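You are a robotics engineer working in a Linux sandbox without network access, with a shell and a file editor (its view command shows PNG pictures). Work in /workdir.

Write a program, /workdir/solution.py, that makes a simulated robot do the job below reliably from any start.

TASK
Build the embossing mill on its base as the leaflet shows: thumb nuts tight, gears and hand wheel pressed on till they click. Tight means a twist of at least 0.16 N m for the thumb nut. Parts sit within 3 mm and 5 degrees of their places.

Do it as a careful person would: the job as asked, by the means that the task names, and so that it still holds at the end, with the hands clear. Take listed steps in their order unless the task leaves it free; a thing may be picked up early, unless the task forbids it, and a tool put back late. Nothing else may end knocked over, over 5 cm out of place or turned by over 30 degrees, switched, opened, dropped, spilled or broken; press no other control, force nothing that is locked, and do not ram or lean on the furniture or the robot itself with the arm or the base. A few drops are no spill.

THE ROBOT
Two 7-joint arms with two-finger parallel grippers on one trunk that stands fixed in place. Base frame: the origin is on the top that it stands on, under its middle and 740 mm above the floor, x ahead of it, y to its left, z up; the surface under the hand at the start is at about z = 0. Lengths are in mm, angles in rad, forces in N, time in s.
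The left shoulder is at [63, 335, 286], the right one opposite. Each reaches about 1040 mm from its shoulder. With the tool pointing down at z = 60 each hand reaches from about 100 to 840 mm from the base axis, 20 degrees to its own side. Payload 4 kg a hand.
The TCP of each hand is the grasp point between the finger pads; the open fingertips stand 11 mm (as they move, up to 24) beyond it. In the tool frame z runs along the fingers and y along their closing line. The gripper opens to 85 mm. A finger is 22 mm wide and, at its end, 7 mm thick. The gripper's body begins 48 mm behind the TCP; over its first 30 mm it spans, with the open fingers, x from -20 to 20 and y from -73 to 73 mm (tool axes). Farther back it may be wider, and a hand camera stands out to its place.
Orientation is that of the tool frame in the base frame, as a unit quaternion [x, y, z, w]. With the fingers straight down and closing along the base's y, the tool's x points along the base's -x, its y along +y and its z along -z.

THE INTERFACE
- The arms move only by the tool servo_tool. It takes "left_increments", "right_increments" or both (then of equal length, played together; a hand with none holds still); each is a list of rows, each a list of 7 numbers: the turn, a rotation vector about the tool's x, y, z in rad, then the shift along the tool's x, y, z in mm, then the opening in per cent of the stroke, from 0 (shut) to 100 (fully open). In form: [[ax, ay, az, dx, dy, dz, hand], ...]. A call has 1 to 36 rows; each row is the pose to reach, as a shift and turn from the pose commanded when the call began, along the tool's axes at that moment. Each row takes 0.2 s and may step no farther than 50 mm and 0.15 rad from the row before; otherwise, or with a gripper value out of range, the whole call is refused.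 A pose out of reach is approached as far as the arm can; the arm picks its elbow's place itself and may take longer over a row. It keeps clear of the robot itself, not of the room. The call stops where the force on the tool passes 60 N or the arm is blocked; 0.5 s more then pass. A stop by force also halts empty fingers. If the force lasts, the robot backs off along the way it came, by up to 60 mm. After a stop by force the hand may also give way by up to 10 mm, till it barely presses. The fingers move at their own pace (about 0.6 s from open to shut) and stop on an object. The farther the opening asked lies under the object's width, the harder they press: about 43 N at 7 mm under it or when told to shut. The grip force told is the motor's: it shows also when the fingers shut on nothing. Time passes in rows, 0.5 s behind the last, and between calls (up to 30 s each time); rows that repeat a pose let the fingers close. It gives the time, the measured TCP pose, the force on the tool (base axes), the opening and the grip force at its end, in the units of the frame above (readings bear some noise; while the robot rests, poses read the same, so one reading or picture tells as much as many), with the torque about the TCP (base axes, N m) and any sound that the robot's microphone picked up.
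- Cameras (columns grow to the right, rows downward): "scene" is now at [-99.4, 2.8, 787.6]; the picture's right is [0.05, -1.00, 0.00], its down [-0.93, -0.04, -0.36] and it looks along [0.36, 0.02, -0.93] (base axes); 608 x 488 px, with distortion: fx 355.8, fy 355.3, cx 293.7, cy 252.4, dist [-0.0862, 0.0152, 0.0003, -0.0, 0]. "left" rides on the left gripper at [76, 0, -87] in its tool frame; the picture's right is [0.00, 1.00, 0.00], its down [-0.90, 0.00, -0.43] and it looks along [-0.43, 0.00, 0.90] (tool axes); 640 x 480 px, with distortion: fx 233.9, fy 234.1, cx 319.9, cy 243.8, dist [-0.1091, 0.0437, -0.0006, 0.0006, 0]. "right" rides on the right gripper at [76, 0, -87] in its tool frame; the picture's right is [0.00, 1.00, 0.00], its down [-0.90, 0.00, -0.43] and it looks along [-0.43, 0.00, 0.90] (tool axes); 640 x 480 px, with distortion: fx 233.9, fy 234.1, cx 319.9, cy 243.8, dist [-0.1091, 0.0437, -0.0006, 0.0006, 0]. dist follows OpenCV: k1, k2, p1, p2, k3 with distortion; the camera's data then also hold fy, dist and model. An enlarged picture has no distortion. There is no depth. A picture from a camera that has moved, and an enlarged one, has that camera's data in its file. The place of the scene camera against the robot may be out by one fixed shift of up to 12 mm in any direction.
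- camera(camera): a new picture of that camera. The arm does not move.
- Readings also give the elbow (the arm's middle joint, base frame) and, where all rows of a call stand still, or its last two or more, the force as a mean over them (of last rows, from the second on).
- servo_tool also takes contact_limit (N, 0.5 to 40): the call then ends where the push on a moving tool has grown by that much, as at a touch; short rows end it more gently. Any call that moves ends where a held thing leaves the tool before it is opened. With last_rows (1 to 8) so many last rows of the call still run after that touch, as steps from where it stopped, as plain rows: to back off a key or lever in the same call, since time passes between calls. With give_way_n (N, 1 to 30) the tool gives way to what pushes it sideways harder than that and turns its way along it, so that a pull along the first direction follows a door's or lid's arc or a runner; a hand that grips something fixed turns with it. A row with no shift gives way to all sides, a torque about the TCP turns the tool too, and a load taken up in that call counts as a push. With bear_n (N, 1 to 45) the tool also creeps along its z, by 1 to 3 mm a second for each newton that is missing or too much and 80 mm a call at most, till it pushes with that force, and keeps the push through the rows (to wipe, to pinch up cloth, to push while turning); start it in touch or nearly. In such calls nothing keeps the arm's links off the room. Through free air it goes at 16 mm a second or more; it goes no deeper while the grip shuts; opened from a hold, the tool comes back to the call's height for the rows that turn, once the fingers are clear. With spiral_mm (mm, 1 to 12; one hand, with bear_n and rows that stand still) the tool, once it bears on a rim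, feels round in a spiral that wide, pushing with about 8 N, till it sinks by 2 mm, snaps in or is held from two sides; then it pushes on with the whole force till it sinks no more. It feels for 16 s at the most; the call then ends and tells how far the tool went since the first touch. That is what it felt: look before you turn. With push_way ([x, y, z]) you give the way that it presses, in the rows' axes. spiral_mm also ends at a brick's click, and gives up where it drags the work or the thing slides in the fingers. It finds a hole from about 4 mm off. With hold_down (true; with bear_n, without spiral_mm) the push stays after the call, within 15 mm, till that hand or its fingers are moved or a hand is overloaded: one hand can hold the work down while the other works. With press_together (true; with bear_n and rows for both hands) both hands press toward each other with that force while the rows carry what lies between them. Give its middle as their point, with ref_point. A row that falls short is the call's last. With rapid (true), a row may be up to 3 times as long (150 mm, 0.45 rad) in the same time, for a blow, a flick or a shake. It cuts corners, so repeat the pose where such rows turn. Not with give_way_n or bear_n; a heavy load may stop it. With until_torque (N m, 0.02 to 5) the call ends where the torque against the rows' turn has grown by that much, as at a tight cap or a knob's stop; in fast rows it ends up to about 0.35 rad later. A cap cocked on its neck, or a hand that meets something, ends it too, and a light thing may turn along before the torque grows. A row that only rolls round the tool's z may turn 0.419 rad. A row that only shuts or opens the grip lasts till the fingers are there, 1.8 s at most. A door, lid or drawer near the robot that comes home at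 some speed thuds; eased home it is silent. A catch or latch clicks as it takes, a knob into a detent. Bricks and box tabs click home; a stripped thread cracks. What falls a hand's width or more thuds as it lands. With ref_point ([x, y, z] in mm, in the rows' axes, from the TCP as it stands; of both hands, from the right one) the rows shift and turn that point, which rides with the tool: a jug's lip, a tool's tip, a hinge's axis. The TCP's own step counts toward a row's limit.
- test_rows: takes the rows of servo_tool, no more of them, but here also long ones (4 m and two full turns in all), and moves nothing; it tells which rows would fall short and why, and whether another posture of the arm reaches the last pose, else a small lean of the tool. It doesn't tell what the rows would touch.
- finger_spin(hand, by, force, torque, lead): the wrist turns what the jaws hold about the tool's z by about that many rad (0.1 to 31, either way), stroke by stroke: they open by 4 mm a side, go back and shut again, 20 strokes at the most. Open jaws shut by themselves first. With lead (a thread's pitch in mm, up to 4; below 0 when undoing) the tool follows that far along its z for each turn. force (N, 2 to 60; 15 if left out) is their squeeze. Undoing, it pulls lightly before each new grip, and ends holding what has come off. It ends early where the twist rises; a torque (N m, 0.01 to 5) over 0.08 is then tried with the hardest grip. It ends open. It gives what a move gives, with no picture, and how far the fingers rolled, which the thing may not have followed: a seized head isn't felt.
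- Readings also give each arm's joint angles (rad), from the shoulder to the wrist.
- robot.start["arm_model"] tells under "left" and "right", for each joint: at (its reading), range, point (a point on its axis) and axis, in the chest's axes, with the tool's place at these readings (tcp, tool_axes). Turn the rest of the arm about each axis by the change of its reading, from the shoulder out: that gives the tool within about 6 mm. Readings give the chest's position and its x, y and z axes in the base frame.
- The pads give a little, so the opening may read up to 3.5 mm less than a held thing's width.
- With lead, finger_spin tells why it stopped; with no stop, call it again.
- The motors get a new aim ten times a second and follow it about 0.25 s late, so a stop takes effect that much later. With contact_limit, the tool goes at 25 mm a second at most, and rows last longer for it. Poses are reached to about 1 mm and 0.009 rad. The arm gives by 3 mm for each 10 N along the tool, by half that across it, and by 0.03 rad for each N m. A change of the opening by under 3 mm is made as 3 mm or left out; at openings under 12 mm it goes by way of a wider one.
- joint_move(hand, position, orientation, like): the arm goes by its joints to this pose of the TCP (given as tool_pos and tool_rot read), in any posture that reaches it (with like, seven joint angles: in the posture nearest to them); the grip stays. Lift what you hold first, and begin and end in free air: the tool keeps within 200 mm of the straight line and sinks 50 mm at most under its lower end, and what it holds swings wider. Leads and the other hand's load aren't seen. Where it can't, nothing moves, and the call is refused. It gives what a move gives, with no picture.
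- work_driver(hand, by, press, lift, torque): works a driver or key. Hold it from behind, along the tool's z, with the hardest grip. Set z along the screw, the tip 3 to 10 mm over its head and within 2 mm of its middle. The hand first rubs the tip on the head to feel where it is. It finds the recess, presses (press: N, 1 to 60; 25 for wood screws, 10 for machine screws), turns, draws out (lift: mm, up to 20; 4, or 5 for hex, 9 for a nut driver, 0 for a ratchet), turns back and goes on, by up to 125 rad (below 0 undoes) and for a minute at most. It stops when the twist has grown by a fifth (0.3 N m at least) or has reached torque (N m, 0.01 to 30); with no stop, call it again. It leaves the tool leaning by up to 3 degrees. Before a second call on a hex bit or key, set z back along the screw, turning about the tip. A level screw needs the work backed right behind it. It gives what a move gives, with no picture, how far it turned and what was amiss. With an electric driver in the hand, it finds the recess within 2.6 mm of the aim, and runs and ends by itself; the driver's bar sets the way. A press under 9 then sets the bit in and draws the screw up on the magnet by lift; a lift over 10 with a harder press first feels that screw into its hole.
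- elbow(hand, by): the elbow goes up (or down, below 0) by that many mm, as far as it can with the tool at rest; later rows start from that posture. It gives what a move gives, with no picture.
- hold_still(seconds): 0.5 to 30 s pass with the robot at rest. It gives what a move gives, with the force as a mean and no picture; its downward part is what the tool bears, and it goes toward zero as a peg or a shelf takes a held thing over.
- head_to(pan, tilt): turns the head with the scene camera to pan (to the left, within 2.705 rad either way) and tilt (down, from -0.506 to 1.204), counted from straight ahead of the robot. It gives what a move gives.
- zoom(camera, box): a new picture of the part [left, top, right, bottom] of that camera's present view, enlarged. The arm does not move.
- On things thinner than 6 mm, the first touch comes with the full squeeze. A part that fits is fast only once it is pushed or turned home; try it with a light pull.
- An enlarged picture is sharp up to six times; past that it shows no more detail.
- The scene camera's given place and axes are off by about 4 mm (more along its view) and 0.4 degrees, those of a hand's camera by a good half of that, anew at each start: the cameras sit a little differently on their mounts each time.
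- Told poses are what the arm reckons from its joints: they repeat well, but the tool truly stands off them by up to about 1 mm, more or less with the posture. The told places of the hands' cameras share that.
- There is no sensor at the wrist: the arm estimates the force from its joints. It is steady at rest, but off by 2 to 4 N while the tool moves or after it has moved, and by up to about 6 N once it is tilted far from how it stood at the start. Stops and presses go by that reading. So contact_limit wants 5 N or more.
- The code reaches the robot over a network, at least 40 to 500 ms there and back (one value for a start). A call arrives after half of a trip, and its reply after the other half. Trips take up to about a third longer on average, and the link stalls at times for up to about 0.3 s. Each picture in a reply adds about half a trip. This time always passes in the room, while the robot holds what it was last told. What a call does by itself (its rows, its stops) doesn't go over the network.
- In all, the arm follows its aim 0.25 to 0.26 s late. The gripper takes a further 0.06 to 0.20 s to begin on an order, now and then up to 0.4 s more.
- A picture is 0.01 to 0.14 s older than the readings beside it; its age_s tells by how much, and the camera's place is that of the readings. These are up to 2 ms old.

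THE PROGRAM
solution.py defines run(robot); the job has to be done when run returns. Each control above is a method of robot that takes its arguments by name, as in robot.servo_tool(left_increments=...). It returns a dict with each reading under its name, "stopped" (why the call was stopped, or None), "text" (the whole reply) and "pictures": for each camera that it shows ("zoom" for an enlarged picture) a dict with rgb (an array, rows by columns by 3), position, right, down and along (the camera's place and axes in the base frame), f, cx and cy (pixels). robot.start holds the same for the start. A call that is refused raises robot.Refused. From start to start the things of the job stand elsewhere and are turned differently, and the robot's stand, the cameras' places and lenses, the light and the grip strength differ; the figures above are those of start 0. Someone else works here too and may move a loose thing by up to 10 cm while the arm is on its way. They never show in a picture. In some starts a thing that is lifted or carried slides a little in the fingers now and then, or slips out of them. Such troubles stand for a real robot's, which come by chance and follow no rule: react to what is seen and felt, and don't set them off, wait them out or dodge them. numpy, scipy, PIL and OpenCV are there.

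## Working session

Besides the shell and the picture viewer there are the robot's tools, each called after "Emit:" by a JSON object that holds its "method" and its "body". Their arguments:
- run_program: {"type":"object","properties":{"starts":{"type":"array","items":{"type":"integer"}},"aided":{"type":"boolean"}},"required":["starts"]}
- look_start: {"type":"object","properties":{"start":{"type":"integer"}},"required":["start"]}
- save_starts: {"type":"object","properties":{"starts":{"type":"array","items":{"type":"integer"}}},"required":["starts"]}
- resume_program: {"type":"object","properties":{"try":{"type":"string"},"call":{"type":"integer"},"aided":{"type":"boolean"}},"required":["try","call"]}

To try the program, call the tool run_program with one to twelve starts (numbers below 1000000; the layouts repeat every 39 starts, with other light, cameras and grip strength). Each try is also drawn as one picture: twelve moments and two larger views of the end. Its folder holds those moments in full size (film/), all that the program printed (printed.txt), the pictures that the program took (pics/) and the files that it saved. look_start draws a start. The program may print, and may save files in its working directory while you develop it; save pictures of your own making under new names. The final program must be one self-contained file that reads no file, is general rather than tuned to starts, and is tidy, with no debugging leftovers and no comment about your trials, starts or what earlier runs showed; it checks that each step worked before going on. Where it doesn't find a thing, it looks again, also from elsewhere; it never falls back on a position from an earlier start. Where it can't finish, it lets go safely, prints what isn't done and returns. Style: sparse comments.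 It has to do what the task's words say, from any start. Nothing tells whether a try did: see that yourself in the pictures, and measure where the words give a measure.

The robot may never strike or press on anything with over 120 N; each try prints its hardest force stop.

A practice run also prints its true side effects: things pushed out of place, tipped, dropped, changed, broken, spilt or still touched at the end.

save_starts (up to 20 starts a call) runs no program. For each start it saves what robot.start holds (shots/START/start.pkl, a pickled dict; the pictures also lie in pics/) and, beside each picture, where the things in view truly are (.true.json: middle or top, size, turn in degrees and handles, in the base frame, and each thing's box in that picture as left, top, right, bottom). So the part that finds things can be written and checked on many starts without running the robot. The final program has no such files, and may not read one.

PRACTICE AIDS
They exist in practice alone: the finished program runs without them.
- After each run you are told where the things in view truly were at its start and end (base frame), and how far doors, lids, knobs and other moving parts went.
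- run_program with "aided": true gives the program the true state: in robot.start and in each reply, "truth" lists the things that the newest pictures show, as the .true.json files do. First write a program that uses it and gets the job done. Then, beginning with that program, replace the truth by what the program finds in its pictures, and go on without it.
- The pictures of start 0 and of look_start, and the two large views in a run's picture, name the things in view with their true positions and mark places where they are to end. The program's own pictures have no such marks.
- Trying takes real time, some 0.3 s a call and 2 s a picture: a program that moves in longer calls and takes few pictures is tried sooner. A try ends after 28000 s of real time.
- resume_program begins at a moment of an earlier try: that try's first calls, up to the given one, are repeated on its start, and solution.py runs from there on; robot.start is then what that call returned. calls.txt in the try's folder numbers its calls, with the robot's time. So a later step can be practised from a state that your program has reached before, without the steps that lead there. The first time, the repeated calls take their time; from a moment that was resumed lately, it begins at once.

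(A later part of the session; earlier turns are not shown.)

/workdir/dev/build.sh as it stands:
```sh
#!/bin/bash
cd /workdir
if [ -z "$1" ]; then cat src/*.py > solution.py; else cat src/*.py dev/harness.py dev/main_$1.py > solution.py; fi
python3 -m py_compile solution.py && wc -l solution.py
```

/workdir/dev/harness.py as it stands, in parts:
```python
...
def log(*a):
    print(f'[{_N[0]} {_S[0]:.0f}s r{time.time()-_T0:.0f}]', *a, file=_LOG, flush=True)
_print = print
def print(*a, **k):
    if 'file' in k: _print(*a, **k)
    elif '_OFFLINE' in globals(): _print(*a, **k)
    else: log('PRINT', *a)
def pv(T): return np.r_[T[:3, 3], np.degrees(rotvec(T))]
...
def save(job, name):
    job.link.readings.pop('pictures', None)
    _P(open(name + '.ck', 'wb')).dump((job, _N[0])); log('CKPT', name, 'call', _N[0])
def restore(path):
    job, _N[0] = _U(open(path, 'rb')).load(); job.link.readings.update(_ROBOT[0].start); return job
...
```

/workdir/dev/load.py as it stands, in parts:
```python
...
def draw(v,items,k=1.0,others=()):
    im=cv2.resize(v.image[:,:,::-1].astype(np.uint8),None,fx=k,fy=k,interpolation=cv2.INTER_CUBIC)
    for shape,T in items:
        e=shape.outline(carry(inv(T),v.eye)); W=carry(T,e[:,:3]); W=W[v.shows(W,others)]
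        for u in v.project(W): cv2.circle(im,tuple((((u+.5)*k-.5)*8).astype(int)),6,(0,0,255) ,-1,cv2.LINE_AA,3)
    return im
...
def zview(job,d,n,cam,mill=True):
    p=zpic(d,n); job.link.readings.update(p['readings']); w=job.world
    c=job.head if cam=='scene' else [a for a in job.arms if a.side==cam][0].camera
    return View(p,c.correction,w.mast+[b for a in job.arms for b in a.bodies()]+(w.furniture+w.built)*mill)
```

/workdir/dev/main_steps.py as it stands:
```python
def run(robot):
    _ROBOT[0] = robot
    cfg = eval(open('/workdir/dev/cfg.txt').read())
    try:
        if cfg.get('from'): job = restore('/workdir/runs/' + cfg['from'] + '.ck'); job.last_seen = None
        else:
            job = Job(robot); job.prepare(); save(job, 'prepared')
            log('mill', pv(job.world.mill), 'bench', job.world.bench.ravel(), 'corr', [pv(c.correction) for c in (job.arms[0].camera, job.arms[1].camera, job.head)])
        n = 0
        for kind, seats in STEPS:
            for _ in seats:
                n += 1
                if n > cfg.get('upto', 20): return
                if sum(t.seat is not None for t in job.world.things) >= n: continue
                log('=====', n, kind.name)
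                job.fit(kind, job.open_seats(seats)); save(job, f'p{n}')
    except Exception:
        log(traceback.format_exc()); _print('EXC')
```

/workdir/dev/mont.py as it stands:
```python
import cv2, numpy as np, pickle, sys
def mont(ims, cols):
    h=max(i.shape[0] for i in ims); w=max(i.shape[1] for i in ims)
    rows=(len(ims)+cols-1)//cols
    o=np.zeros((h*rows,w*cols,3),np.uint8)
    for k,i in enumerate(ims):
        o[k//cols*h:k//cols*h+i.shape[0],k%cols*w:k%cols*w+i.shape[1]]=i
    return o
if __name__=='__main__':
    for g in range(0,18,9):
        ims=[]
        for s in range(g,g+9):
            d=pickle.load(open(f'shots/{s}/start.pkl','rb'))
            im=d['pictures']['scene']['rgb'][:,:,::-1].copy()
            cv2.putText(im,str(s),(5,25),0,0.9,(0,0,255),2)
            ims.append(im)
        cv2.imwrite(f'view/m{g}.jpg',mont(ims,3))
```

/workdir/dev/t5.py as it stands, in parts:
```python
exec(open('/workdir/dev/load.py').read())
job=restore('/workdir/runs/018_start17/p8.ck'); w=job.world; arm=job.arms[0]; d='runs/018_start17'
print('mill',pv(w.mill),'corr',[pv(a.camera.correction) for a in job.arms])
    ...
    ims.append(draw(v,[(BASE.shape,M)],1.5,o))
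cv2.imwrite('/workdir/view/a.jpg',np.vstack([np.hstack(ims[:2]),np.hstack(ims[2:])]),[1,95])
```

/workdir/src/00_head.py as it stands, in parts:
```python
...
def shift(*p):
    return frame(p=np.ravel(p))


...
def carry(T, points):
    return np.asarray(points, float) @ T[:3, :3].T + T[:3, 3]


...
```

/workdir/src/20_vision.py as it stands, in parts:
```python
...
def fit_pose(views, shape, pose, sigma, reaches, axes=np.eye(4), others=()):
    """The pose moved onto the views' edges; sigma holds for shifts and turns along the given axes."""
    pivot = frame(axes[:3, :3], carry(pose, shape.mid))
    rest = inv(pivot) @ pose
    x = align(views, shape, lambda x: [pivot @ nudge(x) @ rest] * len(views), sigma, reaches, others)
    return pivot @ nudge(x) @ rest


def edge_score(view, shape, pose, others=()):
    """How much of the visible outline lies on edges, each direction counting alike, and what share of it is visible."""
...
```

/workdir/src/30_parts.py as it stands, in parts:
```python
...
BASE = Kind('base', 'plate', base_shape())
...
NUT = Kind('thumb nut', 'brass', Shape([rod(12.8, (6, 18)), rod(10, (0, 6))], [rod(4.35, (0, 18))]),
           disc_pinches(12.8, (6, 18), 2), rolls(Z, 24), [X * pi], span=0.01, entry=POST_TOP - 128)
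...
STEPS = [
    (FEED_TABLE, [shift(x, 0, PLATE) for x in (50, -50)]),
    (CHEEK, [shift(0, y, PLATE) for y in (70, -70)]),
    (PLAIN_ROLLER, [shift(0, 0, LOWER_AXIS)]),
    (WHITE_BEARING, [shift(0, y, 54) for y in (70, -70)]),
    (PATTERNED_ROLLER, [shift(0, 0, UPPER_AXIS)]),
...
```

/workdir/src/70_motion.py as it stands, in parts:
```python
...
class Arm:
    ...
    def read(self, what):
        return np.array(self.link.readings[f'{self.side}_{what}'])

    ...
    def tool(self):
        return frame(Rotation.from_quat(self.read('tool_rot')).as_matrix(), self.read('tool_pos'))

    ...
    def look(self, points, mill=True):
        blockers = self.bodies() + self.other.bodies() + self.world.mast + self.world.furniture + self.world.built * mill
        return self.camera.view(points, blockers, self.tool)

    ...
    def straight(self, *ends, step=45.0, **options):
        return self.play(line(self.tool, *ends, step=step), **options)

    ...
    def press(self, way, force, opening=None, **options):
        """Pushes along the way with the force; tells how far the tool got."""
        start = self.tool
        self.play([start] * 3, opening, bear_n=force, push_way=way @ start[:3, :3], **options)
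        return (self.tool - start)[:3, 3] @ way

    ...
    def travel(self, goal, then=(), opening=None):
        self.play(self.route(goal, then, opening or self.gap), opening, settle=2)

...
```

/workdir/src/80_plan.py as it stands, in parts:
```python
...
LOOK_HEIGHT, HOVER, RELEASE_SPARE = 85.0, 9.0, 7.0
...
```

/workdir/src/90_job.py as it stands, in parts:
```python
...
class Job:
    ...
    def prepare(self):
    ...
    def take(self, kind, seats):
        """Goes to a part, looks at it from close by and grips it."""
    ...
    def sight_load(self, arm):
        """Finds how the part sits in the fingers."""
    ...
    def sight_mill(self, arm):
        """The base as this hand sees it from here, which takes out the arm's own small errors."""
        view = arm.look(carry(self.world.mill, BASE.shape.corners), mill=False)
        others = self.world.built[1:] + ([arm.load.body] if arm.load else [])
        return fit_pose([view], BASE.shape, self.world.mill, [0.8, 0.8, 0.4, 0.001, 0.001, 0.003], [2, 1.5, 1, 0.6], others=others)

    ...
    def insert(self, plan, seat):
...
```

View /workdir/runs/019_start17/film.png

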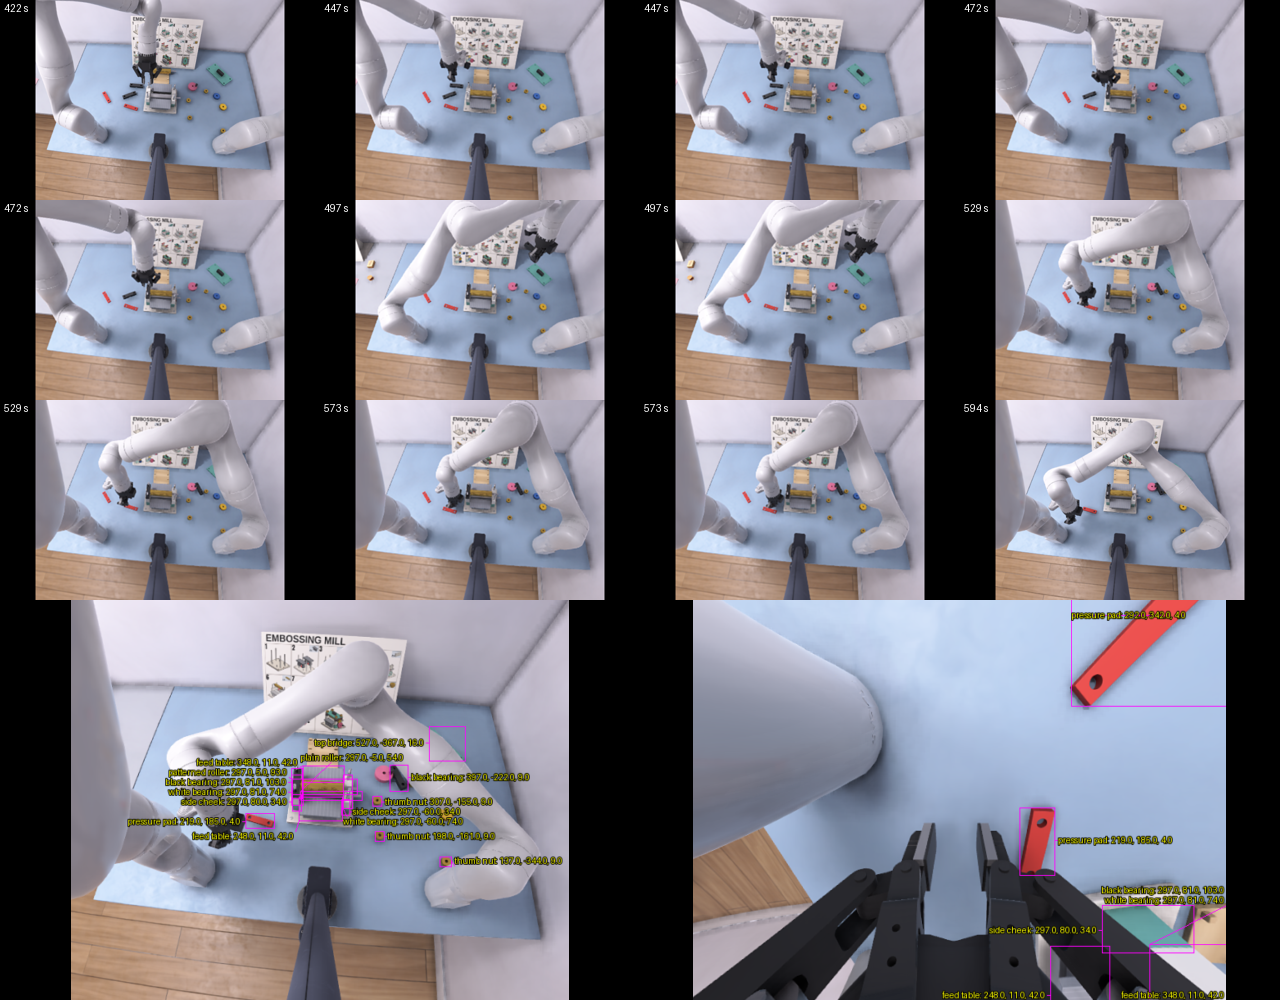

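```bash
cd /workdir; grep -h CKPT runs/01[0-8]*/log.txt; cat > dev/main_exp.py <<'EOF'
def run(robot):
    _ROBOT[0] = robot
    try:
        exec(open('/workdir/dev/exp.py').read(), globals())
    except Exception:
        log(traceback.format_exc()); _print('EXC')
EOF
cat > dev/exp.py <<'EOF'
job = Job(_ROBOT[0]); job.prepare(); save(job, 'prepared')
seats = STEPS[8][1]
plan, seat = job.take(NUT, seats)
arm, thing, kind = plan.arm, plan.thing, NUT
mill = job.world.mill
def tool_at(h): return mill @ seat @ shift(0, 0, h) @ plan.twin @ inv(arm.held)
def height(): return (inv(mill @ seat) @ arm.tool @ arm.held @ inv(plan.twin))[2, 3]
arm.travel(tool_at(kind.entry + HOVER), [tool_at(0)])
job.sight_load(arm); mill = job.sight_mill(arm)
arm.straight(tool_at(kind.entry + 3), settle=1)
save(job, 'over'); pickle.dump((plan._replace(arm=None, thing=None), seat, mill), open('plan.pkl', 'wb'))
arm.straight(tool_at(4), step=2, contact_limit=6); log('height', height())
arm.press(-Z, 5); log('height', height())
arm.load = None
for k in range(4):
    r = job.link('finger_spin', hand=arm.side, by=2 * pi, lead=1.5, torque=0.2)
    log('height', height(), arm.q, arm.read('moment'))
    view = arm.look(carry(mill @ seat, 2 * (NUT.shape.corners - NUT.shape.mid) + NUT.shape.mid), mill=False)
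    log(sorted([(round(float(edge_score(view, NUT.shape, T)[0]), 2), pv(inv(mill @ seat) @ T)[:3].round(2).tolist()) for T in [fit_pose([view], NUT.shape, mill @ seat @ shift(0, 0, h), [.3, .3, 2, .001, .001, .001], [2, 1.5, 1, .6]) for h in range(0, 18, 3)]])[-2:])
arm.straight(shift(0, 0, 60) @ arm.tool)
EOF
dev/build.sh exp
```

```text
[28 45s r55] CKPT prepared call 28
[28 47s r59] CKPT prepared call 28
[42 91s r94] CKPT p1 call 42
[56 113s r116] CKPT p2 call 56
[71 154s r170] CKPT p3 call 71
[102 263s r337] CKPT p4 call 102
[116 302s r384] CKPT p5 call 116
[131 334s r39] CKPT p6 call 131
[166 422s r96] CKPT p7 call 166
[180 442s r159] CKPT p8 call 180
[194 472s r204] CKPT p9 call 194
[216 508s r279] CKPT p10 call 216
[234 559s r471] CKPT p11 call 234
[248 577s r513] CKPT p12 call 248
1605 solution.py
```

Emit:
{"method": "run_program", "body": {"starts": [17]}}

```text
start 17: the program ran to its end; ended at 94 s after 38 calls; force stops 0; side effects: mill nut1 is still touched; picture: runs/020_start17/film.png
truly, at the start (base frame, mm): side cheek middle [197.0, -59.0, 20.0], turned 6.0 degrees; side cheek middle [149.0, 90.0, 20.0], turned -100.0 degrees; white bearing middle [188.0, 453.0, 20.0], turned 83.0 degrees; white bearing middle [412.0, 471.0, 20.0], turned 25.0 degrees; black bearing middle [315.0, 201.0, 9.0], turned 28.0 degrees; black bearing middle [385.0, 168.0, 9.0], turned -2.0 degrees; pressure pad middle [292.0, 342.0, 4.0], turned -51.0 degrees; pressure pad middle [238.0, 182.0, 4.0], turned 166.0 degrees; feed table middle [553.0, 436.0, 28.0], turned 24.0 degrees; feed table middle [408.0, 352.0, 28.0], turned 6.0 degrees; plain roller middle [432.0, 1.0, 22.0], turned -173.0 degrees; patterned roller middle [504.0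, 13.0, 22.0], turned -174.0 degrees; top bridge middle [527.0, -367.0, 16.0], turned 40.0 degrees; thumb nut middle [198.0, -161.0, 9.0], turned 80.0 degrees; thumb nut middle [380.0, -264.0, 9.0], turned -35.0 degrees; thumb nut middle [307.0, -155.0, 9.0], turned -67.0 degrees
truly, at the end (base frame, mm): side cheek middle [197.0, -59.0, 20.0], turned 6.0 degrees; side cheek middle [149.0, 90.0, 20.0], turned -100.0 degrees; white bearing middle [188.0, 453.0, 20.0], turned 83.0 degrees; white bearing middle [412.0, 471.0, 20.0], turned 25.0 degrees; black bearing middle [315.0, 201.0, 9.0], turned 28.0 degrees; black bearing middle [385.0, 168.0, 9.0], turned -2.0 degrees; pressure pad middle [292.0, 342.0, 4.0], turned -51.0 degrees; pressure pad middle [238.0, 182.0, 4.0], turned 166.0 degrees; feed table middle [553.0, 436.0, 28.0], turned 24.0 degrees; feed table middle [408.0, 352.0, 28.0], turned 6.0 degrees; plain roller middle [432.0, 1.0, 22.0], turned -173.0 degrees; patterned roller middle [504.0, 13.0, 22.0], turned -174.0 degrees; top bridge middle [527.0, -367.0, 16.0], turned 40.0 degrees; thumb nut middle [198.0, -161.0, 9.0], turned 80.0 degrees; thumb nut middle [269.0, -58.0, 156.0], turned -36.0 degrees; thumb nut middle [307.0, -155.0, 9.0], turned -67.0 degrees
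EXC
```

```bash
cd /workdir; dev/l 020 32 330
```

```text
[4 9s r13] sv right 8 {} [285.7, 8.0, 272.7] gap 85.1 F [-0.6, -0.3, 0.3] err [ 0. 0. 0. 0. -0. 0.] 
[6 13s r18] sv right 14 {} [302.5, -50.7, 204.3] gap 85.1 F [-0.6, 0.0, 1.4] err [ 0.3 -0.1 0.5 0.1 -0.2 -0. ] 
[8 17s r22] sv right 15 {} [323.6, 16.6, 230.6] gap 85.1 F [-1.6, -1.0, 0.6] err [ 0.4 0.1 0.1 0.1 -0.4 -0. ] 
[10 20s r26] sv right 14 {} [282.2, 45.7, 201.3] gap 85.1 F [-0.1, -0.7, 0.3] err [ 0.6 0. -0.1 0.1 0.1 -0. ] 
[12 27s r34] sv right 21 {} [523.3, -327.7, 796.7] gap 85.1 F [-1.1, -0.7, -0.8] err [-0.6 -0.3 1. -0.1 0. -0.1] 
[13 31s r38] sv left 19 {} [294.1, 16.1, 269.9] gap 85.1 F [1.6, -1.5, 2.4] err [ 0.7 2.6 -2.3 0.3 -0.2 -0. ] 
[14 32s r39] sv left 2 {'cl': 20} [293.8, 12.6, 272.4] gap 85.1 F [0.7, -1.4, 0.4] err [ 0.6 2.6 -2.1 -0.1 0. -0.2] 
[16 36s r44] sv left 14 {} [307.9, 73.0, 203.9] gap 85.1 F [1.2, -4.2, 1.1] err [ 1. 2. -1.2 0.2 -0. 0. ] 
[18 40s r48] sv left 15 {} [330.2, 9.3, 229.8] gap 85.1 F [2.0, 0.5, 1.3] err [ 1.1 2.3 -2.3 0.2 -0.1 0.1] 
[20 43s r53] sv left 14 {} [289.7, -23.8, 200.9] gap 85.1 F [1.7, 1.3, 0.9] err [ 1.1 2.8 -2.1 0.1 -0.3 -0.2] 
[22 50s r59] sv left 21 {} [525.4, 328.7, 794.7] gap 85.1 F [0.5, -2.3, 0.9] err [-0.3 0.6 -0.1 -0.1 -0.3 -0.1] 
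[29 50s r84] update 19 [('pressure pad', 291.4, 342.7, 3.9, 39, 1.76), ('black bearing', 314.3, 202.2, 8.9, 119, 1.75), ('blue gear', 353.5, -330.2, 6.0, 14, 1.74), ('thumb nut', 305.9, -153.8, 9.0, 0, 1.73), ('side cheek', 148.3, 90.9, 19.9, 170, 1.72), ('feed table', 407.3, 353.2, 27.3, 96, 1.71), ('pressure pad', 237.2, 182.5
[29 50s r84] CKPT prepared call 29
[29 50s r89] choose ('thumb nut', 'right', 1.12, 'grasp', ([ 0. , 0. , 25.58, 127.28, 127.28, -0. ]), 'tilt', 0, 'open', 41.6, 'rel', 0.0, ([-30., -70., 128.])) (5.1s)
[30 82s r108] sv right 33 {} [380.3, -262.3, 110.1] gap 42.0 F [-0.4, -0.6, 0.7] err [ 0.8 -0.1 0.1 0.2 -0.2 -0.1] 
[31 82s r110] update 19 [('blue gear', 355.4, -329.4, 6.1, 14, 1.75), ('hand wheel', 407.3, -179.8, 20.6, -91, 1.72), ('thumb nut', 380.4, -263.2, 8.6, 0, 1.67)]
[31 82s r111] choose ('thumb nut', 'right', 0.02, 'grasp', ([ -0. , 0. , 25.91, 127.27, 127.27, -0.02]), 'tilt', 0, 'open', 41.6, 'rel', 0.0, ([-30., -70., 128.])) (1.2s)
[32 86s r113] sv right 2 {} [379.3, -263.0, 48.2] gap 42.0 F [-0.8, -0.8, 1.4] err [-0.1 0.4 0.2 0.1 -0.1 -0.3] 
[33 87s r114] sv right 1 {'cl': 9} [381.1, -262.9, 25.3] gap 42.0 F [-1.6, -1.2, 1.6] err [ 0.6 0.7 0. -0.1 0.2 0.1] 
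[34 89s r116] sv right 1 {'cl': 40} [381.3, -262.8, 25.6] gap 25.5 F [-1.6, -1.1, 1.8] err [ 0.8 0.8 0.3 -0.2 0.1 0.1] 
[35 92s r119] sv right 13 {} [265.6, -60.8, 179.8] gap 25.5 F [-1.3, -0.3, 1.6] err [-0.1 -0.2 0.1 -0.1 0. 0.1] 
[36 92s r120] sight_load 0.86 moved [-0.91 0.1 0.11] [ 0.01 0.57 -0. ]
[37 92s r121] sight_mill [ 1.3 1.55 -1.24 -0.04 -0.06 0.28] (1.1s)
[38 94s r123] sv right 2 {} [268.2, -56.2, 172.8] gap 25.5 F [-0.6, -0.9, 0.4] err [ 0.2 0.4 0.3 0.1 -0.1 -0.3] 
[38 94s r123] CKPT over call 38
[38 94s r123] Traceback (most recent call last):
 File "solution.py", line 1603, in run
 exec(open('/workdir/dev/exp.py').read(), globals())
 ~~~~^^^^^^^^^^^^^^^^^^^^^^^^^^^^^^^^^^^^^^^^^^^^^^^
 File "<string>", line 11, in <module>
_pickle.PicklingError: Can't pickle <class '<run_path>.Plan'>: import of module '<run_path>' failed
```

```bash
cd /workdir; cat > dev/t7.py <<'EOF'
exec(open('/workdir/dev/load.py').read())
d='runs/020_start17'
job=restore(d+'/over.ck'); w=job.world; arm=job.arms[1]
print('mill',pv(w.mill),[pv(a.camera.correction) for a in job.arms])
v=zview(job,d,37,'right',False); arm.load.pose=arm.tool@arm.held
print(pv(arm.tool),v.f,v.size)
others=[arm.load.body]
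A=fit_pose([v], BASE.shape, w.mill, [0.8, 0.8, 0.4, 0.001, 0.001, 0.003], [2, 1.5, 1, 0.6], others=others)
B=fit_pose([v], BASE.shape, w.mill, [5, 5, 5, 0.02, 0.02, 0.02], [3,2, 1.5, 1, 0.6], others=others)
for T in (w.mill,A,B): print(pv(T),carry(T,(-30,-70,144)),edge_score(v,BASE.shape,T,others))
cv2.imwrite('view/a.jpg',mont([draw(v,[(BASE.shape,A),arm.load.body],1.5),draw(v,[(BASE.shape,B)],1.5)],2),[1,92])
EOF
OMP_NUM_THREADS=1 python3 dev/t7.py
```

```text
mill [295.97  10.7    0.72   0.04   0.19   0.02] [array([-2.55, -1.16,  6.33,  0.13,  0.16,  0.04]), array([ 0.86, -0.26,  1.77, -0.02,  0.46, -0.27])]
[ 265.6  -60.8  179.8 -127.2 -127.2   -0. ] 384.2 [640 480]
[295.97  10.7    0.72   0.04   0.19   0.02] [266.46 -59.42 144.77] (np.float64(0.26507042113431717), 0.7914929107589658)
[297.27  12.24  -0.53   0.01   0.13   0.3 ] [267.97 -57.93 143.53] (np.float64(0.6905956900503905), 0.8184845961698585)
[297.32  12.27  -0.72  -0.03   0.07   0.3 ] [267.87 -57.81 143.35] (np.float64(0.6954114563131182), 0.8209825145711906)
```

View /workdir/view/a.jpg

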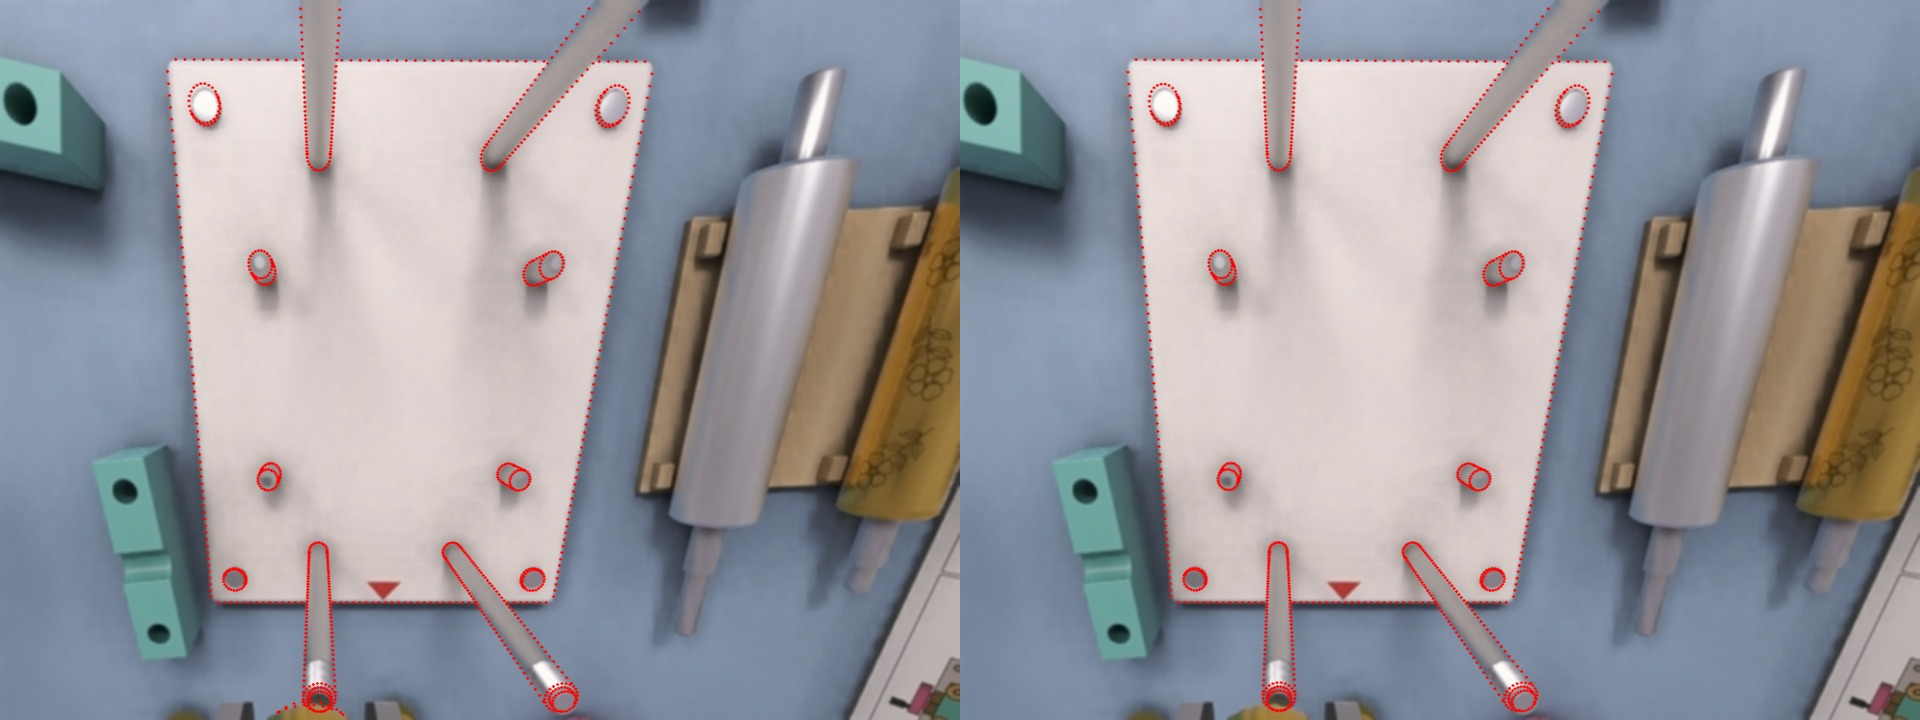

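```bash
cd /workdir; cat > dev/exp.py <<'EOF'
job = restore('/workdir/runs/020_start17/over.ck')
arm = job.arms[1]; thing = arm.load; kind = NUT; seat = shift(-30, -70, 128)
mill = job.sight_mill(arm)
def tool_at(h):
    P = arm.tool @ arm.held
    return shift(carry(mill @ seat, h * Z) - P[:3, 3]) @ arm.tool
def height(): return (inv(mill @ seat) @ arm.tool @ arm.held)[:3, 3]
log('height', height())
arm.straight(tool_at(17.5), settle=1); log('height', height())
arm.straight(tool_at(4), step=2, contact_limit=6); log('height', height())
arm.press(-Z, 5); log('height', height())
arm.load = None
for k in range(4):
    r = job.link('finger_spin', hand=arm.side, by=2 * pi, lead=1.5, torque=0.2)
    log('height', height(), arm.q, arm.read('moment'))
    view = arm.look(carry(mill @ seat, 2 * (NUT.shape.corners - NUT.shape.mid) + NUT.shape.mid), mill=False)
    log(sorted([(round(float(edge_score(view, NUT.shape, T)[0]), 2), pv(inv(mill @ seat) @ T)[:3].round(2).tolist()) for T in [fit_pose([view], NUT.shape, mill @ seat @ shift(0, 0, h), [.3, .3, 2, .001, .001, .001], [2, 1.5, 1, .6]) for h in range(0, 18, 3)]])[-2:])
arm.opening = arm.gap
arm.straight(shift(0, 0, 60) @ arm.tool)
EOF
```

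```text
(no output)
```

Emit:
{"method": "resume_program", "body": {"try": "020_start17", "call": 38}}

```text
start 17: the program ran to its end; ended at 224 s after 13 calls; force stops 0; side effects: none; picture: runs/021_start17/film.png
truly, at the start (base frame, mm): side cheek middle [197.0, -59.0, 20.0], turned 6.0 degrees; side cheek middle [149.0, 90.0, 20.0], turned -100.0 degrees; white bearing middle [188.0, 453.0, 20.0], turned 83.0 degrees; white bearing middle [412.0, 471.0, 20.0], turned 25.0 degrees; black bearing middle [315.0, 201.0, 9.0], turned 28.0 degrees; black bearing middle [385.0, 168.0, 9.0], turned -2.0 degrees; pressure pad middle [292.0, 342.0, 4.0], turned -51.0 degrees; pressure pad middle [238.0, 182.0, 4.0], turned 166.0 degrees; feed table middle [553.0, 436.0, 28.0], turned 24.0 degrees; feed table middle [408.0, 352.0, 28.0], turned 6.0 degrees; plain roller middle [432.0, 1.0, 22.0], turned -173.0 degrees; patterned roller middle [504.0, 13.0, 22.0], turned -174.0 degrees; top bridge middle [527.0, -367.0, 16.0], turned 40.0 degrees; thumb nut middle [198.0, -161.0, 9.0], turned 80.0 degrees; thumb nut middle [380.0, -264.0, 9.0], turned -35.0 degrees; thumb nut middle [307.0, -155.0, 9.0], turned -67.0 degrees
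truly, at the end (base frame, mm): side cheek middle [197.0, -59.0, 20.0], turned 6.0 degrees; side cheek middle [149.0, 90.0, 20.0], turned -100.0 degrees; white bearing middle [188.0, 453.0, 20.0], turned 83.0 degrees; white bearing middle [412.0, 471.0, 20.0], turned 25.0 degrees; black bearing middle [315.0, 201.0, 9.0], turned 28.0 degrees; black bearing middle [385.0, 168.0, 9.0], turned -2.0 degrees; pressure pad middle [292.0, 342.0, 4.0], turned -51.0 degrees; pressure pad middle [238.0, 182.0, 4.0], turned 166.0 degrees; feed table middle [553.0, 436.0, 28.0], turned 24.0 degrees; feed table middle [408.0, 352.0, 28.0], turned 6.0 degrees; plain roller middle [432.0, 1.0, 22.0], turned -173.0 degrees; patterned roller middle [504.0, 13.0, 22.0], turned -174.0 degrees; top bridge middle [527.0, -367.0, 16.0], turned 40.0 degrees; thumb nut middle [198.0, -161.0, 9.0], turned 80.0 degrees; thumb nut middle [268.0, -60.0, 140.0], turned -46.0 degrees; thumb nut middle [307.0, -155.0, 9.0], turned -67.0 degrees
```

```bash
cd /workdir; dev/l 021 40 420
```

```text
[39 0s r106] sight_mill [ 1.47 1.59 -1.3 -0.01 -0.06 0.27] (1.2s)
[39 0s r106] height [ 0.28 0.89 19.24]
[40 95s r108] sv right 2 {} [268.6, -57.6, 171.0] gap 25.5 F [-0.1, -1.3, 0.3] err [ 0. 0. 0. -0. 0. -0.] 
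[40 95s r108] height [ 0.54 -0.65 17.55]
[41 97s r112] sv right 7 {'cl': 6} [267.9, -57.4, 161.3] gap 25.5 F [-1.0, -0.5, 1.8] err [ 0. 0. 0. -0. 0. -0.] STOP stopped in row 7 (right hand): CONTACT
[41 97s r112] height [-0.14 -0.46 7.85]
[42 98s r115] sv right 3 {'bear_n': 5, 'push_way': ([0.01, 0. , 1. ])} [267.9, -57.4, 161.3] gap 25.5 F [-1.4, -0.9, 4.3] err [ 0. 0. 0. -0. 0. -0.] 
[42 98s r115] text: right joints allow a turn about the tool's z of: [4.712, -3.84]
[42 98s r115] height [-0.14 -0.46 7.85]
[43 122s r155] finger_spin right 0 {'by': 6.283185307179586, 'lead': 1.5, 'torque': 0.2} [267.9, -58.9, 159.5] gap 38.1 F [-0.6, -0.8, 1.6] err [ 0. 0. 0. 0. -0. -0.] 
[43 122s r155] text: fingers rolled: 6.283 | strokes: 3
[43 122s r155] height [-0.44 -0.35 6.03] [ 1.36 0.31 0.56 2.07 -0.22 0.83 -2.23] [ 0.04 0.06 -0.09]
[44 122s r156] [(0.91, [0.36, 0.1, 6.64]), (0.91, [0.36, 0.17, 6.55])]
[45 155s r213] finger_spin right 0 {'by': 6.283185307179586, 'lead': 1.5, 'torque': 0.2} [268.2, -59.6, 158.3] gap 38.1 F [-1.0, 0.7, 0.8] err [ 0. 0. 0. -0. 0. -0.] 
[45 155s r213] text: fingers rolled: 6.283 | strokes: 3
[45 155s r213] height [-0.28 -1.05 4.84] [ 1.46 0.34 0.7 2.07 -0.29 0.84 -2.15] [-0.2 -0.01 -0.13]
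[46 155s r214] [(0.89, [0.3, 0.24, 5.44]), (0.89, [0.3, 0.29, 5.36])]
[47 189s r271] finger_spin right 0 {'by': 6.283185307179586, 'lead': 1.5, 'torque': 0.2} [268.2, -59.1, 156.8] gap 38.1 F [-0.8, -0.7, 1.4] err [ 0. 0. 0. -0. -0. 0.] 
[47 189s r271] text: fingers rolled: 6.283 | strokes: 4
[47 189s r271] height [-0.46 -0.58 3.34] [ 1.58 0.38 0.88 2.07 -0.39 0.88 -2.05] [-0.01 -0.03 -0.08]
[48 189s r272] [(0.87, [0.4, 0.09, 4.31]), (0.87, [0.4, 0.15, 4.21])]
[49 223s r326] finger_spin right 0 {'by': 6.283185307179586, 'lead': 1.5, 'torque': 0.2} [268.6, -59.3, 155.4] gap 38.1 F [-0.1, -0.7, 1.6] err [ 0. 0. 0. -0. -0. 0.] 
[49 223s r326] text: fingers rolled: 6.283 | strokes: 4
[49 223s r326] height [-0.39 -0.9 1.94] [ 1.56 0.39 0.87 2.07 -0.4 0.89 -2.03] [-0.05 0.07 -0.15]
[50 223s r327] [(0.86, [0.44, 0.12, 2.94]), (0.86, [0.45, 0.18, 2.85])]
[51 224s r328] sv right 2 {} [269.0, -58.7, 215.6] gap 38.1 F [0.3, -0.6, 0.6] err [ 0.4 0.6 0.2 0.1 -0.1 -0. ] 
```

```bash
cd /workdir; for d in runs/009*; do echo $d; ls -l --time-style=full-iso $d | awk '{print $7, $9}' | sort | sed -n '2p;$p'; tail -1 $d/log.txt | cut -c1-60; done; ps aux --sort=-%cpu | head -5 | cut -c1-200; nproc; free -g
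```

```text
runs/009_start0
00:00:00.000000000 calls.txt
14:37:14.321313439 film
runs/009_start12
00:00:00.000000000 calls.txt
14:37:14.129313430 film
runs/009_start30
00:00:00.000000000 calls.txt
14:37:14.121313430 film
USER       PID %CPU %MEM    VSZ   RSS TTY      STAT START   TIME COMMAND
root         1  0.1  0.3  65368 13192 ?        S<Ll 13:53   0:27 /process_api --firecracker-init --addr 0.0.0.0:2024 --max-ws-buffer-size 32768 --block-local-connections --log-vsock-port 5002 --contro
root      4209  0.1  0.0      0     0 ?        I    17:38   0:00 [kdamond.0]
root      2478  0.0  0.0      0     0 ?        I    15:16   0:00 [kworker/1:1-events]
2
               total        used        free      shared  buff/cache   available
Mem:               3           0           3           0           0           3
Swap:              0           0           0tail: cannot open 'runs/009_start0/log.txt' for reading: No such file or directory
tail: cannot open 'runs/009_start12/log.txt' for reading: No such file or directory
tail: cannot open 'runs/009_start30/log.txt' for reading: No such file or directory
```

```bash
cd /workdir; cat > dev/zs.py <<'EOF'
# dev/zs.py RUN COLS n n n : montage of zoom pictures
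import sys,pickle,cv2,glob
sys.path.insert(0,'/workdir/dev')
from mont import mont
d=sorted(glob.glob('/workdir/runs/'+sys.argv[1]+'*'))[-1]; ims=[]
for n in sys.argv[3:]:
    im=cv2.imdecode(pickle.load(open(f'{d}/z{n}.pkl','rb'))['rgb'],1)[:,:,::-1].copy(); im=cv2.resize(im,(480,360),interpolation=cv2.INTER_AREA) if len(sys.argv)>7 else im; cv2.putText(im,n,(5,22),0,.7,(0,0,255),2); ims.append(im)
cv2.imwrite('/workdir/view/a.jpg',mont(ims,int(sys.argv[2])),[1,90])
EOF
python3 dev/zs.py 021 2 44 50
```

```text
(no output)
```

View /workdir/view/a.jpg

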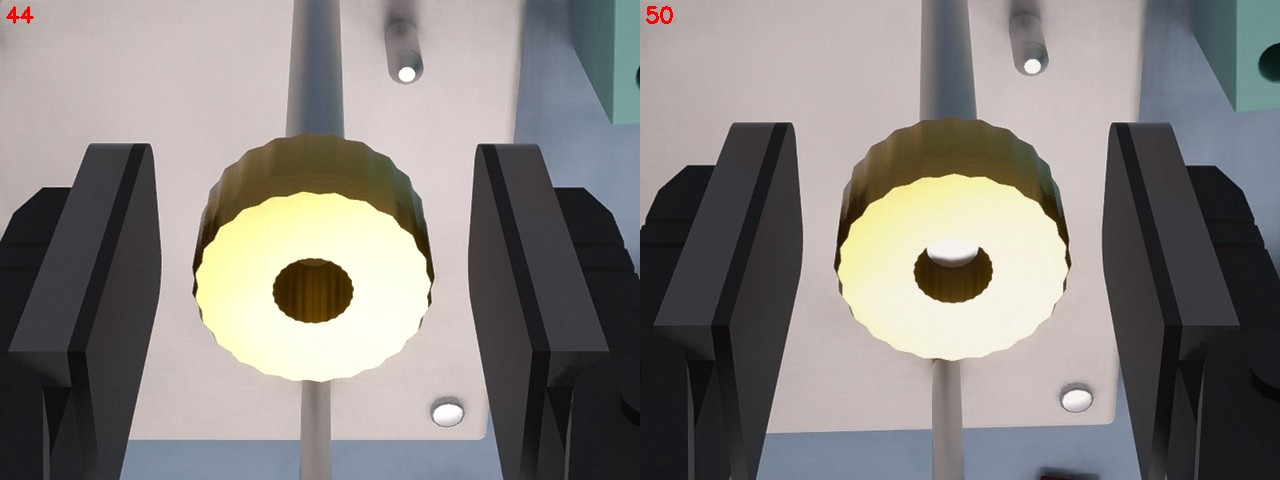

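```bash
cd /workdir
dev/l 018 1000 330 | sed -n '/^\[187 /,/^\[234 /p' | grep -v "update\|choose" | cut -c1-330
```

```text
[187 458s r183] sight_load 0.86 moved [-0.96 -0.29 -0.67] [-0.04 -0.22 -0.2 ]
[188 458s r183] sight_mill [ 0.67 0.16 0.33 0.01 -0.05 -0.01] (0.8s)
[189 460s r185] sv left 2 {} [298.8, 80.6, 178.5] gap 20.0 F [0.9, -0.6, 1.6] err [ 0.6 0.3 0. 0.4 0.1 -0.2] 
[190 461s r187] sv left 6 {'cl': 8} [298.8, 80.6, 175.1] gap 20.0 F [2.7, -0.1, 2.5] err [ 0. 0. 0. -0. 0. -0.] STOP stopped in row 3 (left hand): CONTACT
[191 469s r200] sv left 3 {'bear_n': 9, 'push_way': ([-0., 0., 1.]), 'spiral_mm': 3} [296.1, 80.8, 133.0] gap 20.0 F [0.7, -0.7, 3.4] err [ 0. 0. 0. -0. -0. -0.] STOP stopped in row 3 (left hand): it sank and bears again, or is held from two sides; the commanded pose is now the measured one 
[191 469s r200] text:  the left tool went since the first touch: [-3.0, 0.4, -42.2] | stopped in row 3 (left hand): it sank and bears again, or is held from two sides; the commanded pose is now the measured one
[192 471s r202] sv left 1 {'cl': 40} [296.1, 80.8, 133.0] gap 27.3 F [0.7, -1.2, 2.3] err [ 0. -0. 0. -0. -0. 0.] 
[193 472s r203] sv left 3 {} [295.7, 81.2, 185.1] gap 27.3 F [0.3, 0.6, 1.0] err [-0.5 0.4 0.1 -0. -0. 0. ] 
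[194 472s r204] offset ('black bearing', 0.85, ([ 0.81, -0.11, -0.88, 0.31, -0.41, 0.42])) (0.6s)
[194 472s r204] CKPT p9 call 194
[194 472s r204] ===== 10 black bearing
[195 476s r207] sv left 12 {} [312.7, 201.6, 116.1] gap 36.3 F [2.1, 0.0, 3.6] err [-1.2 -0. -0.4 -0.3 0. 0.4] 
[197 478s r211] sv left 2 {} [313.7, 202.8, 49.0] gap 36.3 F [2.9, 1.0, -0.1] err [-0.9 0.1 -0.5 -0. 0.4 0. ] 
[198 479s r212] sv left 1 {'cl': 9} [313.6, 202.5, 31.6] gap 36.3 F [0.3, -0.2, 1.7] err [-0.9 0.3 -0.5 -0.3 0.2 0.4] 
[199 481s r215] sv left 1 {'cl': 40} [313.7, 202.6, 31.8] gap 20.0 F [0.3, -0.1, 1.7] err [-0.8 0.4 -0.3 -0.2 0.1 0.4] 
[200 483s r220] sv left 16 {} [329.7, 129.9, 205.6] gap 11.2 F [0.6, 0.7, 2.1] err [ 0. 0. 0. -0. 0. 0.] STOP stopped in row 7 (left hand): the held thing left the tool; the commanded pose is now the measured one 
[200 483s r220] text:  heard: thud | stopped in row 7 (left hand): the held thing left the tool; the commanded pose is now the measured one
[201 485s r222] sv left 6 {} [330.6, 129.4, 237.5] gap 85.1 F [2.6, 0.3, 0.7] err [-0.1 0.4 0. -0. -0.2 -0. ] 
[203 488s r226] sv left 6 {} [309.7, 174.3, 115.8] gap 36.3 F [1.2, 0.5, 2.3] err [-0.5 0.1 -0.3 0.2 0.3 0.1] 
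[205 490s r230] sv left 2 {} [312.0, 174.0, 48.4] gap 36.3 F [-0.3, 0.4, 1.5] err [-0.1 0.2 -0.4 -0.1 0.2 -0.1] 
[206 491s r231] sv left 1 {'cl': 9} [310.6, 174.3, 31.2] gap 36.3 F [0.0, 1.1, 2.8] err [-0.8 0.3 -0.2 0.1 0.1 -0.3] 
[207 493s r233] sv left 1 {'cl': 40} [310.6, 174.4, 31.4] gap 20.0 F [-0.3, 0.7, 3.0] err [-0.8 0.4 0. 0.1 -0. 0.2] 
[208 496s r240] sv left 13 {} [296.1, -59.9, 185.4] gap 20.0 F [1.2, -1.1, 2.3] err [-0.5 -0.1 -0. -0.1 0.1 0. ] 
[209 496s r241] sight_load 0.86 moved [ 0.82 -0.13 -0.54] [-0.04 -0.4 0.04]
[210 496s r242] sight_mill [ 0.45 -0.07 0.5 0. -0.06 0.1 ] (0.9s)
[211 497s r245] sv left 2 {} [296.6, -59.6, 178.7] gap 20.0 F [1.3, -0.9, 1.8] err [ 0. 0.1 -0.5 0.1 0. 0. ] 
[212 500s r250] sv left 6 {'cl': 8} [295.9, -60.0, 159.4] gap 20.0 F [0.5, -0.1, 3.3] err [ 0. 0. 0. -0. 0. 0.] STOP stopped in row 6 (left hand): CONTACT
[213 506s r272] sv left 3 {'bear_n': 9, 'push_way': ([-0.01, 0. , 1. ]), 'spiral_mm': 3} [293.9, -59.5, 133.1] gap 20.0 F [1.2, 0.6, 2.4] err [ 0. 0. 0. 0. 0. -0.] STOP stopped in row 3 (left hand): it sank and bears again, or is held from two sides; the commanded pose is now the measured one 
[213 506s r272] text:  the left tool went since the first touch: [-1.9, 0.5, -26.3] | stopped in row 3 (left hand): it sank and bears again, or is held from two sides; the commanded pose is now the measured one
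[214 507s r277] sv left 1 {'cl': 40} [293.8, -59.4, 132.9] gap 27.3 F [0.4, 0.5, 1.6] err [-0.1 0.1 -0.2 0. -0. 0. ] 
[215 508s r278] sv left 3 {} [293.8, -59.5, 185.8] gap 27.3 F [1.1, -0.6, 2.3] err [-0.2 0. 0.7 0. -0.1 -0. ] 
[216 508s r279] offset ('black bearing', 0.92, ([ 0.47, -0.46, -0.26, 0. , -0.22, 0.21])) (0.8s)
[216 508s r279] CKPT p10 call 216
[216 508s r279] ===== 11 pressure pad
[217 514s r285] sv left 22 {} [524.8, 329.3, 794.5] gap 27.3 F [1.1, -0.3, 1.8] err [-1.3 0.5 0.8 0.1 -0.2 -0. ] 
[218 519s r291] sv right 26 {} [236.7, 180.7, 109.4] gap 36.7 F [-2.5, -1.1, 1.3] err [ 0. 0. 0. 0. -0. -0.] 
[220 521s r294] sv right 2 {} [237.5, 183.2, 39.2] gap 36.7 F [-0.3, -1.5, 1.5] err [-0.1 0.1 0.6 -0.2 0.1 0.3] 
[221 522s r295] sv right 1 {'cl': 9} [237.1, 183.3, 24.7] gap 36.7 F [-0.3, -0.6, 1.2] err [-0.6 0.2 -0.5 -0.2 -0.4 0. ] 
[222 524s r298] sv right 1 {'cl': 40} [237.2, 183.3, 25.0] gap 20.0 F [-0.4, -0.4, 1.6] err [-0.5 0.2 -0.2 0.4 -0.4 0. ] 
[223 528s r309] sv right 18 {} [297.6, -58.6, 181.4] gap 20.0 F [-0.9, -0.4, 1.0] err [-0.5 0.2 -0. -0.1 -0.2 0.2] 
[224 528s r309] sight_load 0.91 moved [-0.95 -1.26 -0.88] [-0.07 -1.12 -0.12]
[225 528s r311] sight_mill [-0.55 1.32 -0.49 -0.01 0.02 -0.07] (1.1s)
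[226 529s r313] sv right 2 {} [296.4, -59.2, 172.3] gap 20.0 F [-0.5, -1.7, 0.9] err [-0.5 0.5 -0.4 0. -0. 0.1] 
[227 531s r316] sv right 6 {'cl': 8} [296.7, -59.5, 168.8] gap 20.0 F [-0.8, -1.2, 1.4] err [ 0. 0. 0. 0. -0. -0.] STOP stopped in row 4 (right hand): CONTACT
[228 535s r329] sv right 3 {'bear_n': 9, 'push_way': ([-0.02, 0. , 1. ]), 'spiral_mm': 3} [297.6, -60.2, 152.7] gap 20.0 F [-0.2, -1.0, 2.8] err [ 0. 0. 0. -0. 0. 0.] STOP stopped in row 3 (right hand): it sank and bears again, or is held from two sides; the commanded pose is now the measured one 
[228 535s r329] text:  the right tool went since the first touch: [1.2, -0.9, -16.1] | stopped in row 3 (right hand): it sank and bears again, or is held from two sides; the commanded pose is now the measured one
[229 536s r332] sv right 1 {'cl': 8} [297.8, -60.0, 152.5] gap 20.0 F [0.6, -0.9, 1.4] err [ 0. 0. 0. -0. 0. 0.] STOP stopped in row 1 (right hand): CONTACT
[230 555s r459] sv right 3 {'bear_n': 9, 'push_way': ([-0.03, 0.01, 1. ]), 'spiral_mm': 3} [298.0, -59.2, 136.0] gap 20.0 F [-0.4, -2.9, 9.5] err [ 0. 0. 0. -0. -0. -0.] 
[230 555s r459] text:  the right tool went since the first touch: [-0.1, 0.6, -0.7]
[231 557s r468] sv right 1 {'cl': 40} [297.9, -59.3, 136.0] gap 27.3 F [-1.2, -0.9, -0.1] err [-0.1 -0.1 0. -0. -0. -0. ] 
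[232 558s r469] sv right 2 {} [296.5, -59.4, 174.6] gap 27.3 F [-0.6, -0.5, 0.7] err [-1.7 -0.2 -4.1 -0.1 0.2 -0. ] 
[233 559s r471] sv right 2 {'cl': 20} [298.6, -59.2, 177.9] gap 27.3 F [-1.1, -1.2, 1.1] err [-1.1 -0. -4.8 -0.2 0.5 -0. ] 
[234 559s r471] offset ('pressure pad', 0.89, ([ 1.17, 1.34, -1.25, -0.09, -0.18, -1.08])) (0.7s)
```

```bash
cd /workdir; grep -h "offset ('p[la]" runs/01[2-8]*/log.txt | cut -c1-200; cat > dev/t7.py <<'EOF'
exec(open('/workdir/dev/load.py').read())
ims=[]
for d,ck,n in (('runs/012_start17','p5',116),('runs/018_start17','p8',180)):
    job=restore(f'{d}/{ck}.ck'); w=job.world; arm=[a for a in job.arms if not a.parked][0]
    v=zview(job,d,n,arm.side,False); thing=[t for t in w.things if t.seat is not None and 'roller' in t.kind.name]; thing=max(thing,key=lambda t:t.seat[2,3])
    kind=thing.kind; others=[b for b in w.built if b[1] is not thing.pose]; seat=w.mill@thing.seat; best=[]
    for height in (0, 4, 9, 15):
        pose = fit_pose([v], kind.shape, shift(seat[:3, 2] * height) @ thing.pose, [1, 1, 2, 0.02, 0.02, 0.01], [2.5, 2, 1.5, 1, 0.6], seat, others)
        print(height,edge_score(v,kind.shape,pose,others),pv(inv(thing.pose)@pose)); best.append(pose)
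    ims+=[draw(v,[(kind.shape,best[0])],1.4,others),draw(v,[(kind.shape,best[2])],1.4,others)]
cv2.imwrite('view/a.jpg',mont(ims,2),[1,92])
EOF
OMP_NUM_THREADS=1 python3 dev/t7.py
```

```text
[116 302s r384] offset ('plain roller', 0.73, array([-0.09, -0.37,  6.22, -0.1 , -0.  , -0.12])) (0.6s)
[180 442s r159] offset ('patterned roller', 0.48, array([ 0.41,  0.1 ,  6.42, -0.13,  0.  ,  0.26])) (1.0s)
0 (np.float64(0.6087947128016293), 0.8935483870967742) [-0.67 -0.39 -0.17 -0.11 -0.    0.18]
4 (np.float64(0.5480689398334072), 0.9774193548387097) [-0.1  -0.36  6.35 -0.03 -0.   -0.14]
9 (np.float64(0.5371939332828383), 0.9774193548387097) [-0.1  -0.36  6.94 -0.14 -0.   -0.15]
15 (np.float64(0.4907487733849741), 0.9741935483870968) [ 0.07 -0.34  9.3  -0.13 -0.   -0.24]
0 (np.float64(0.44579158325411533), 0.903448275862069) [-0.5  -0.58  0.42 -0.33  0.    0.44]
4 (np.float64(0.5215362260305711), 0.9340277777777778) [ 0.41  0.13  6.24 -0.08  0.    0.24]
9 (np.float64(0.5239904064939431), 0.9340277777777778) [ 0.41  0.1   6.45 -0.14  0.    0.26]
15 (np.float64(0.4247166253431153), 0.9020979020979021) [-0.61  0.19 14.57 -0.48  0.    0.14]
```

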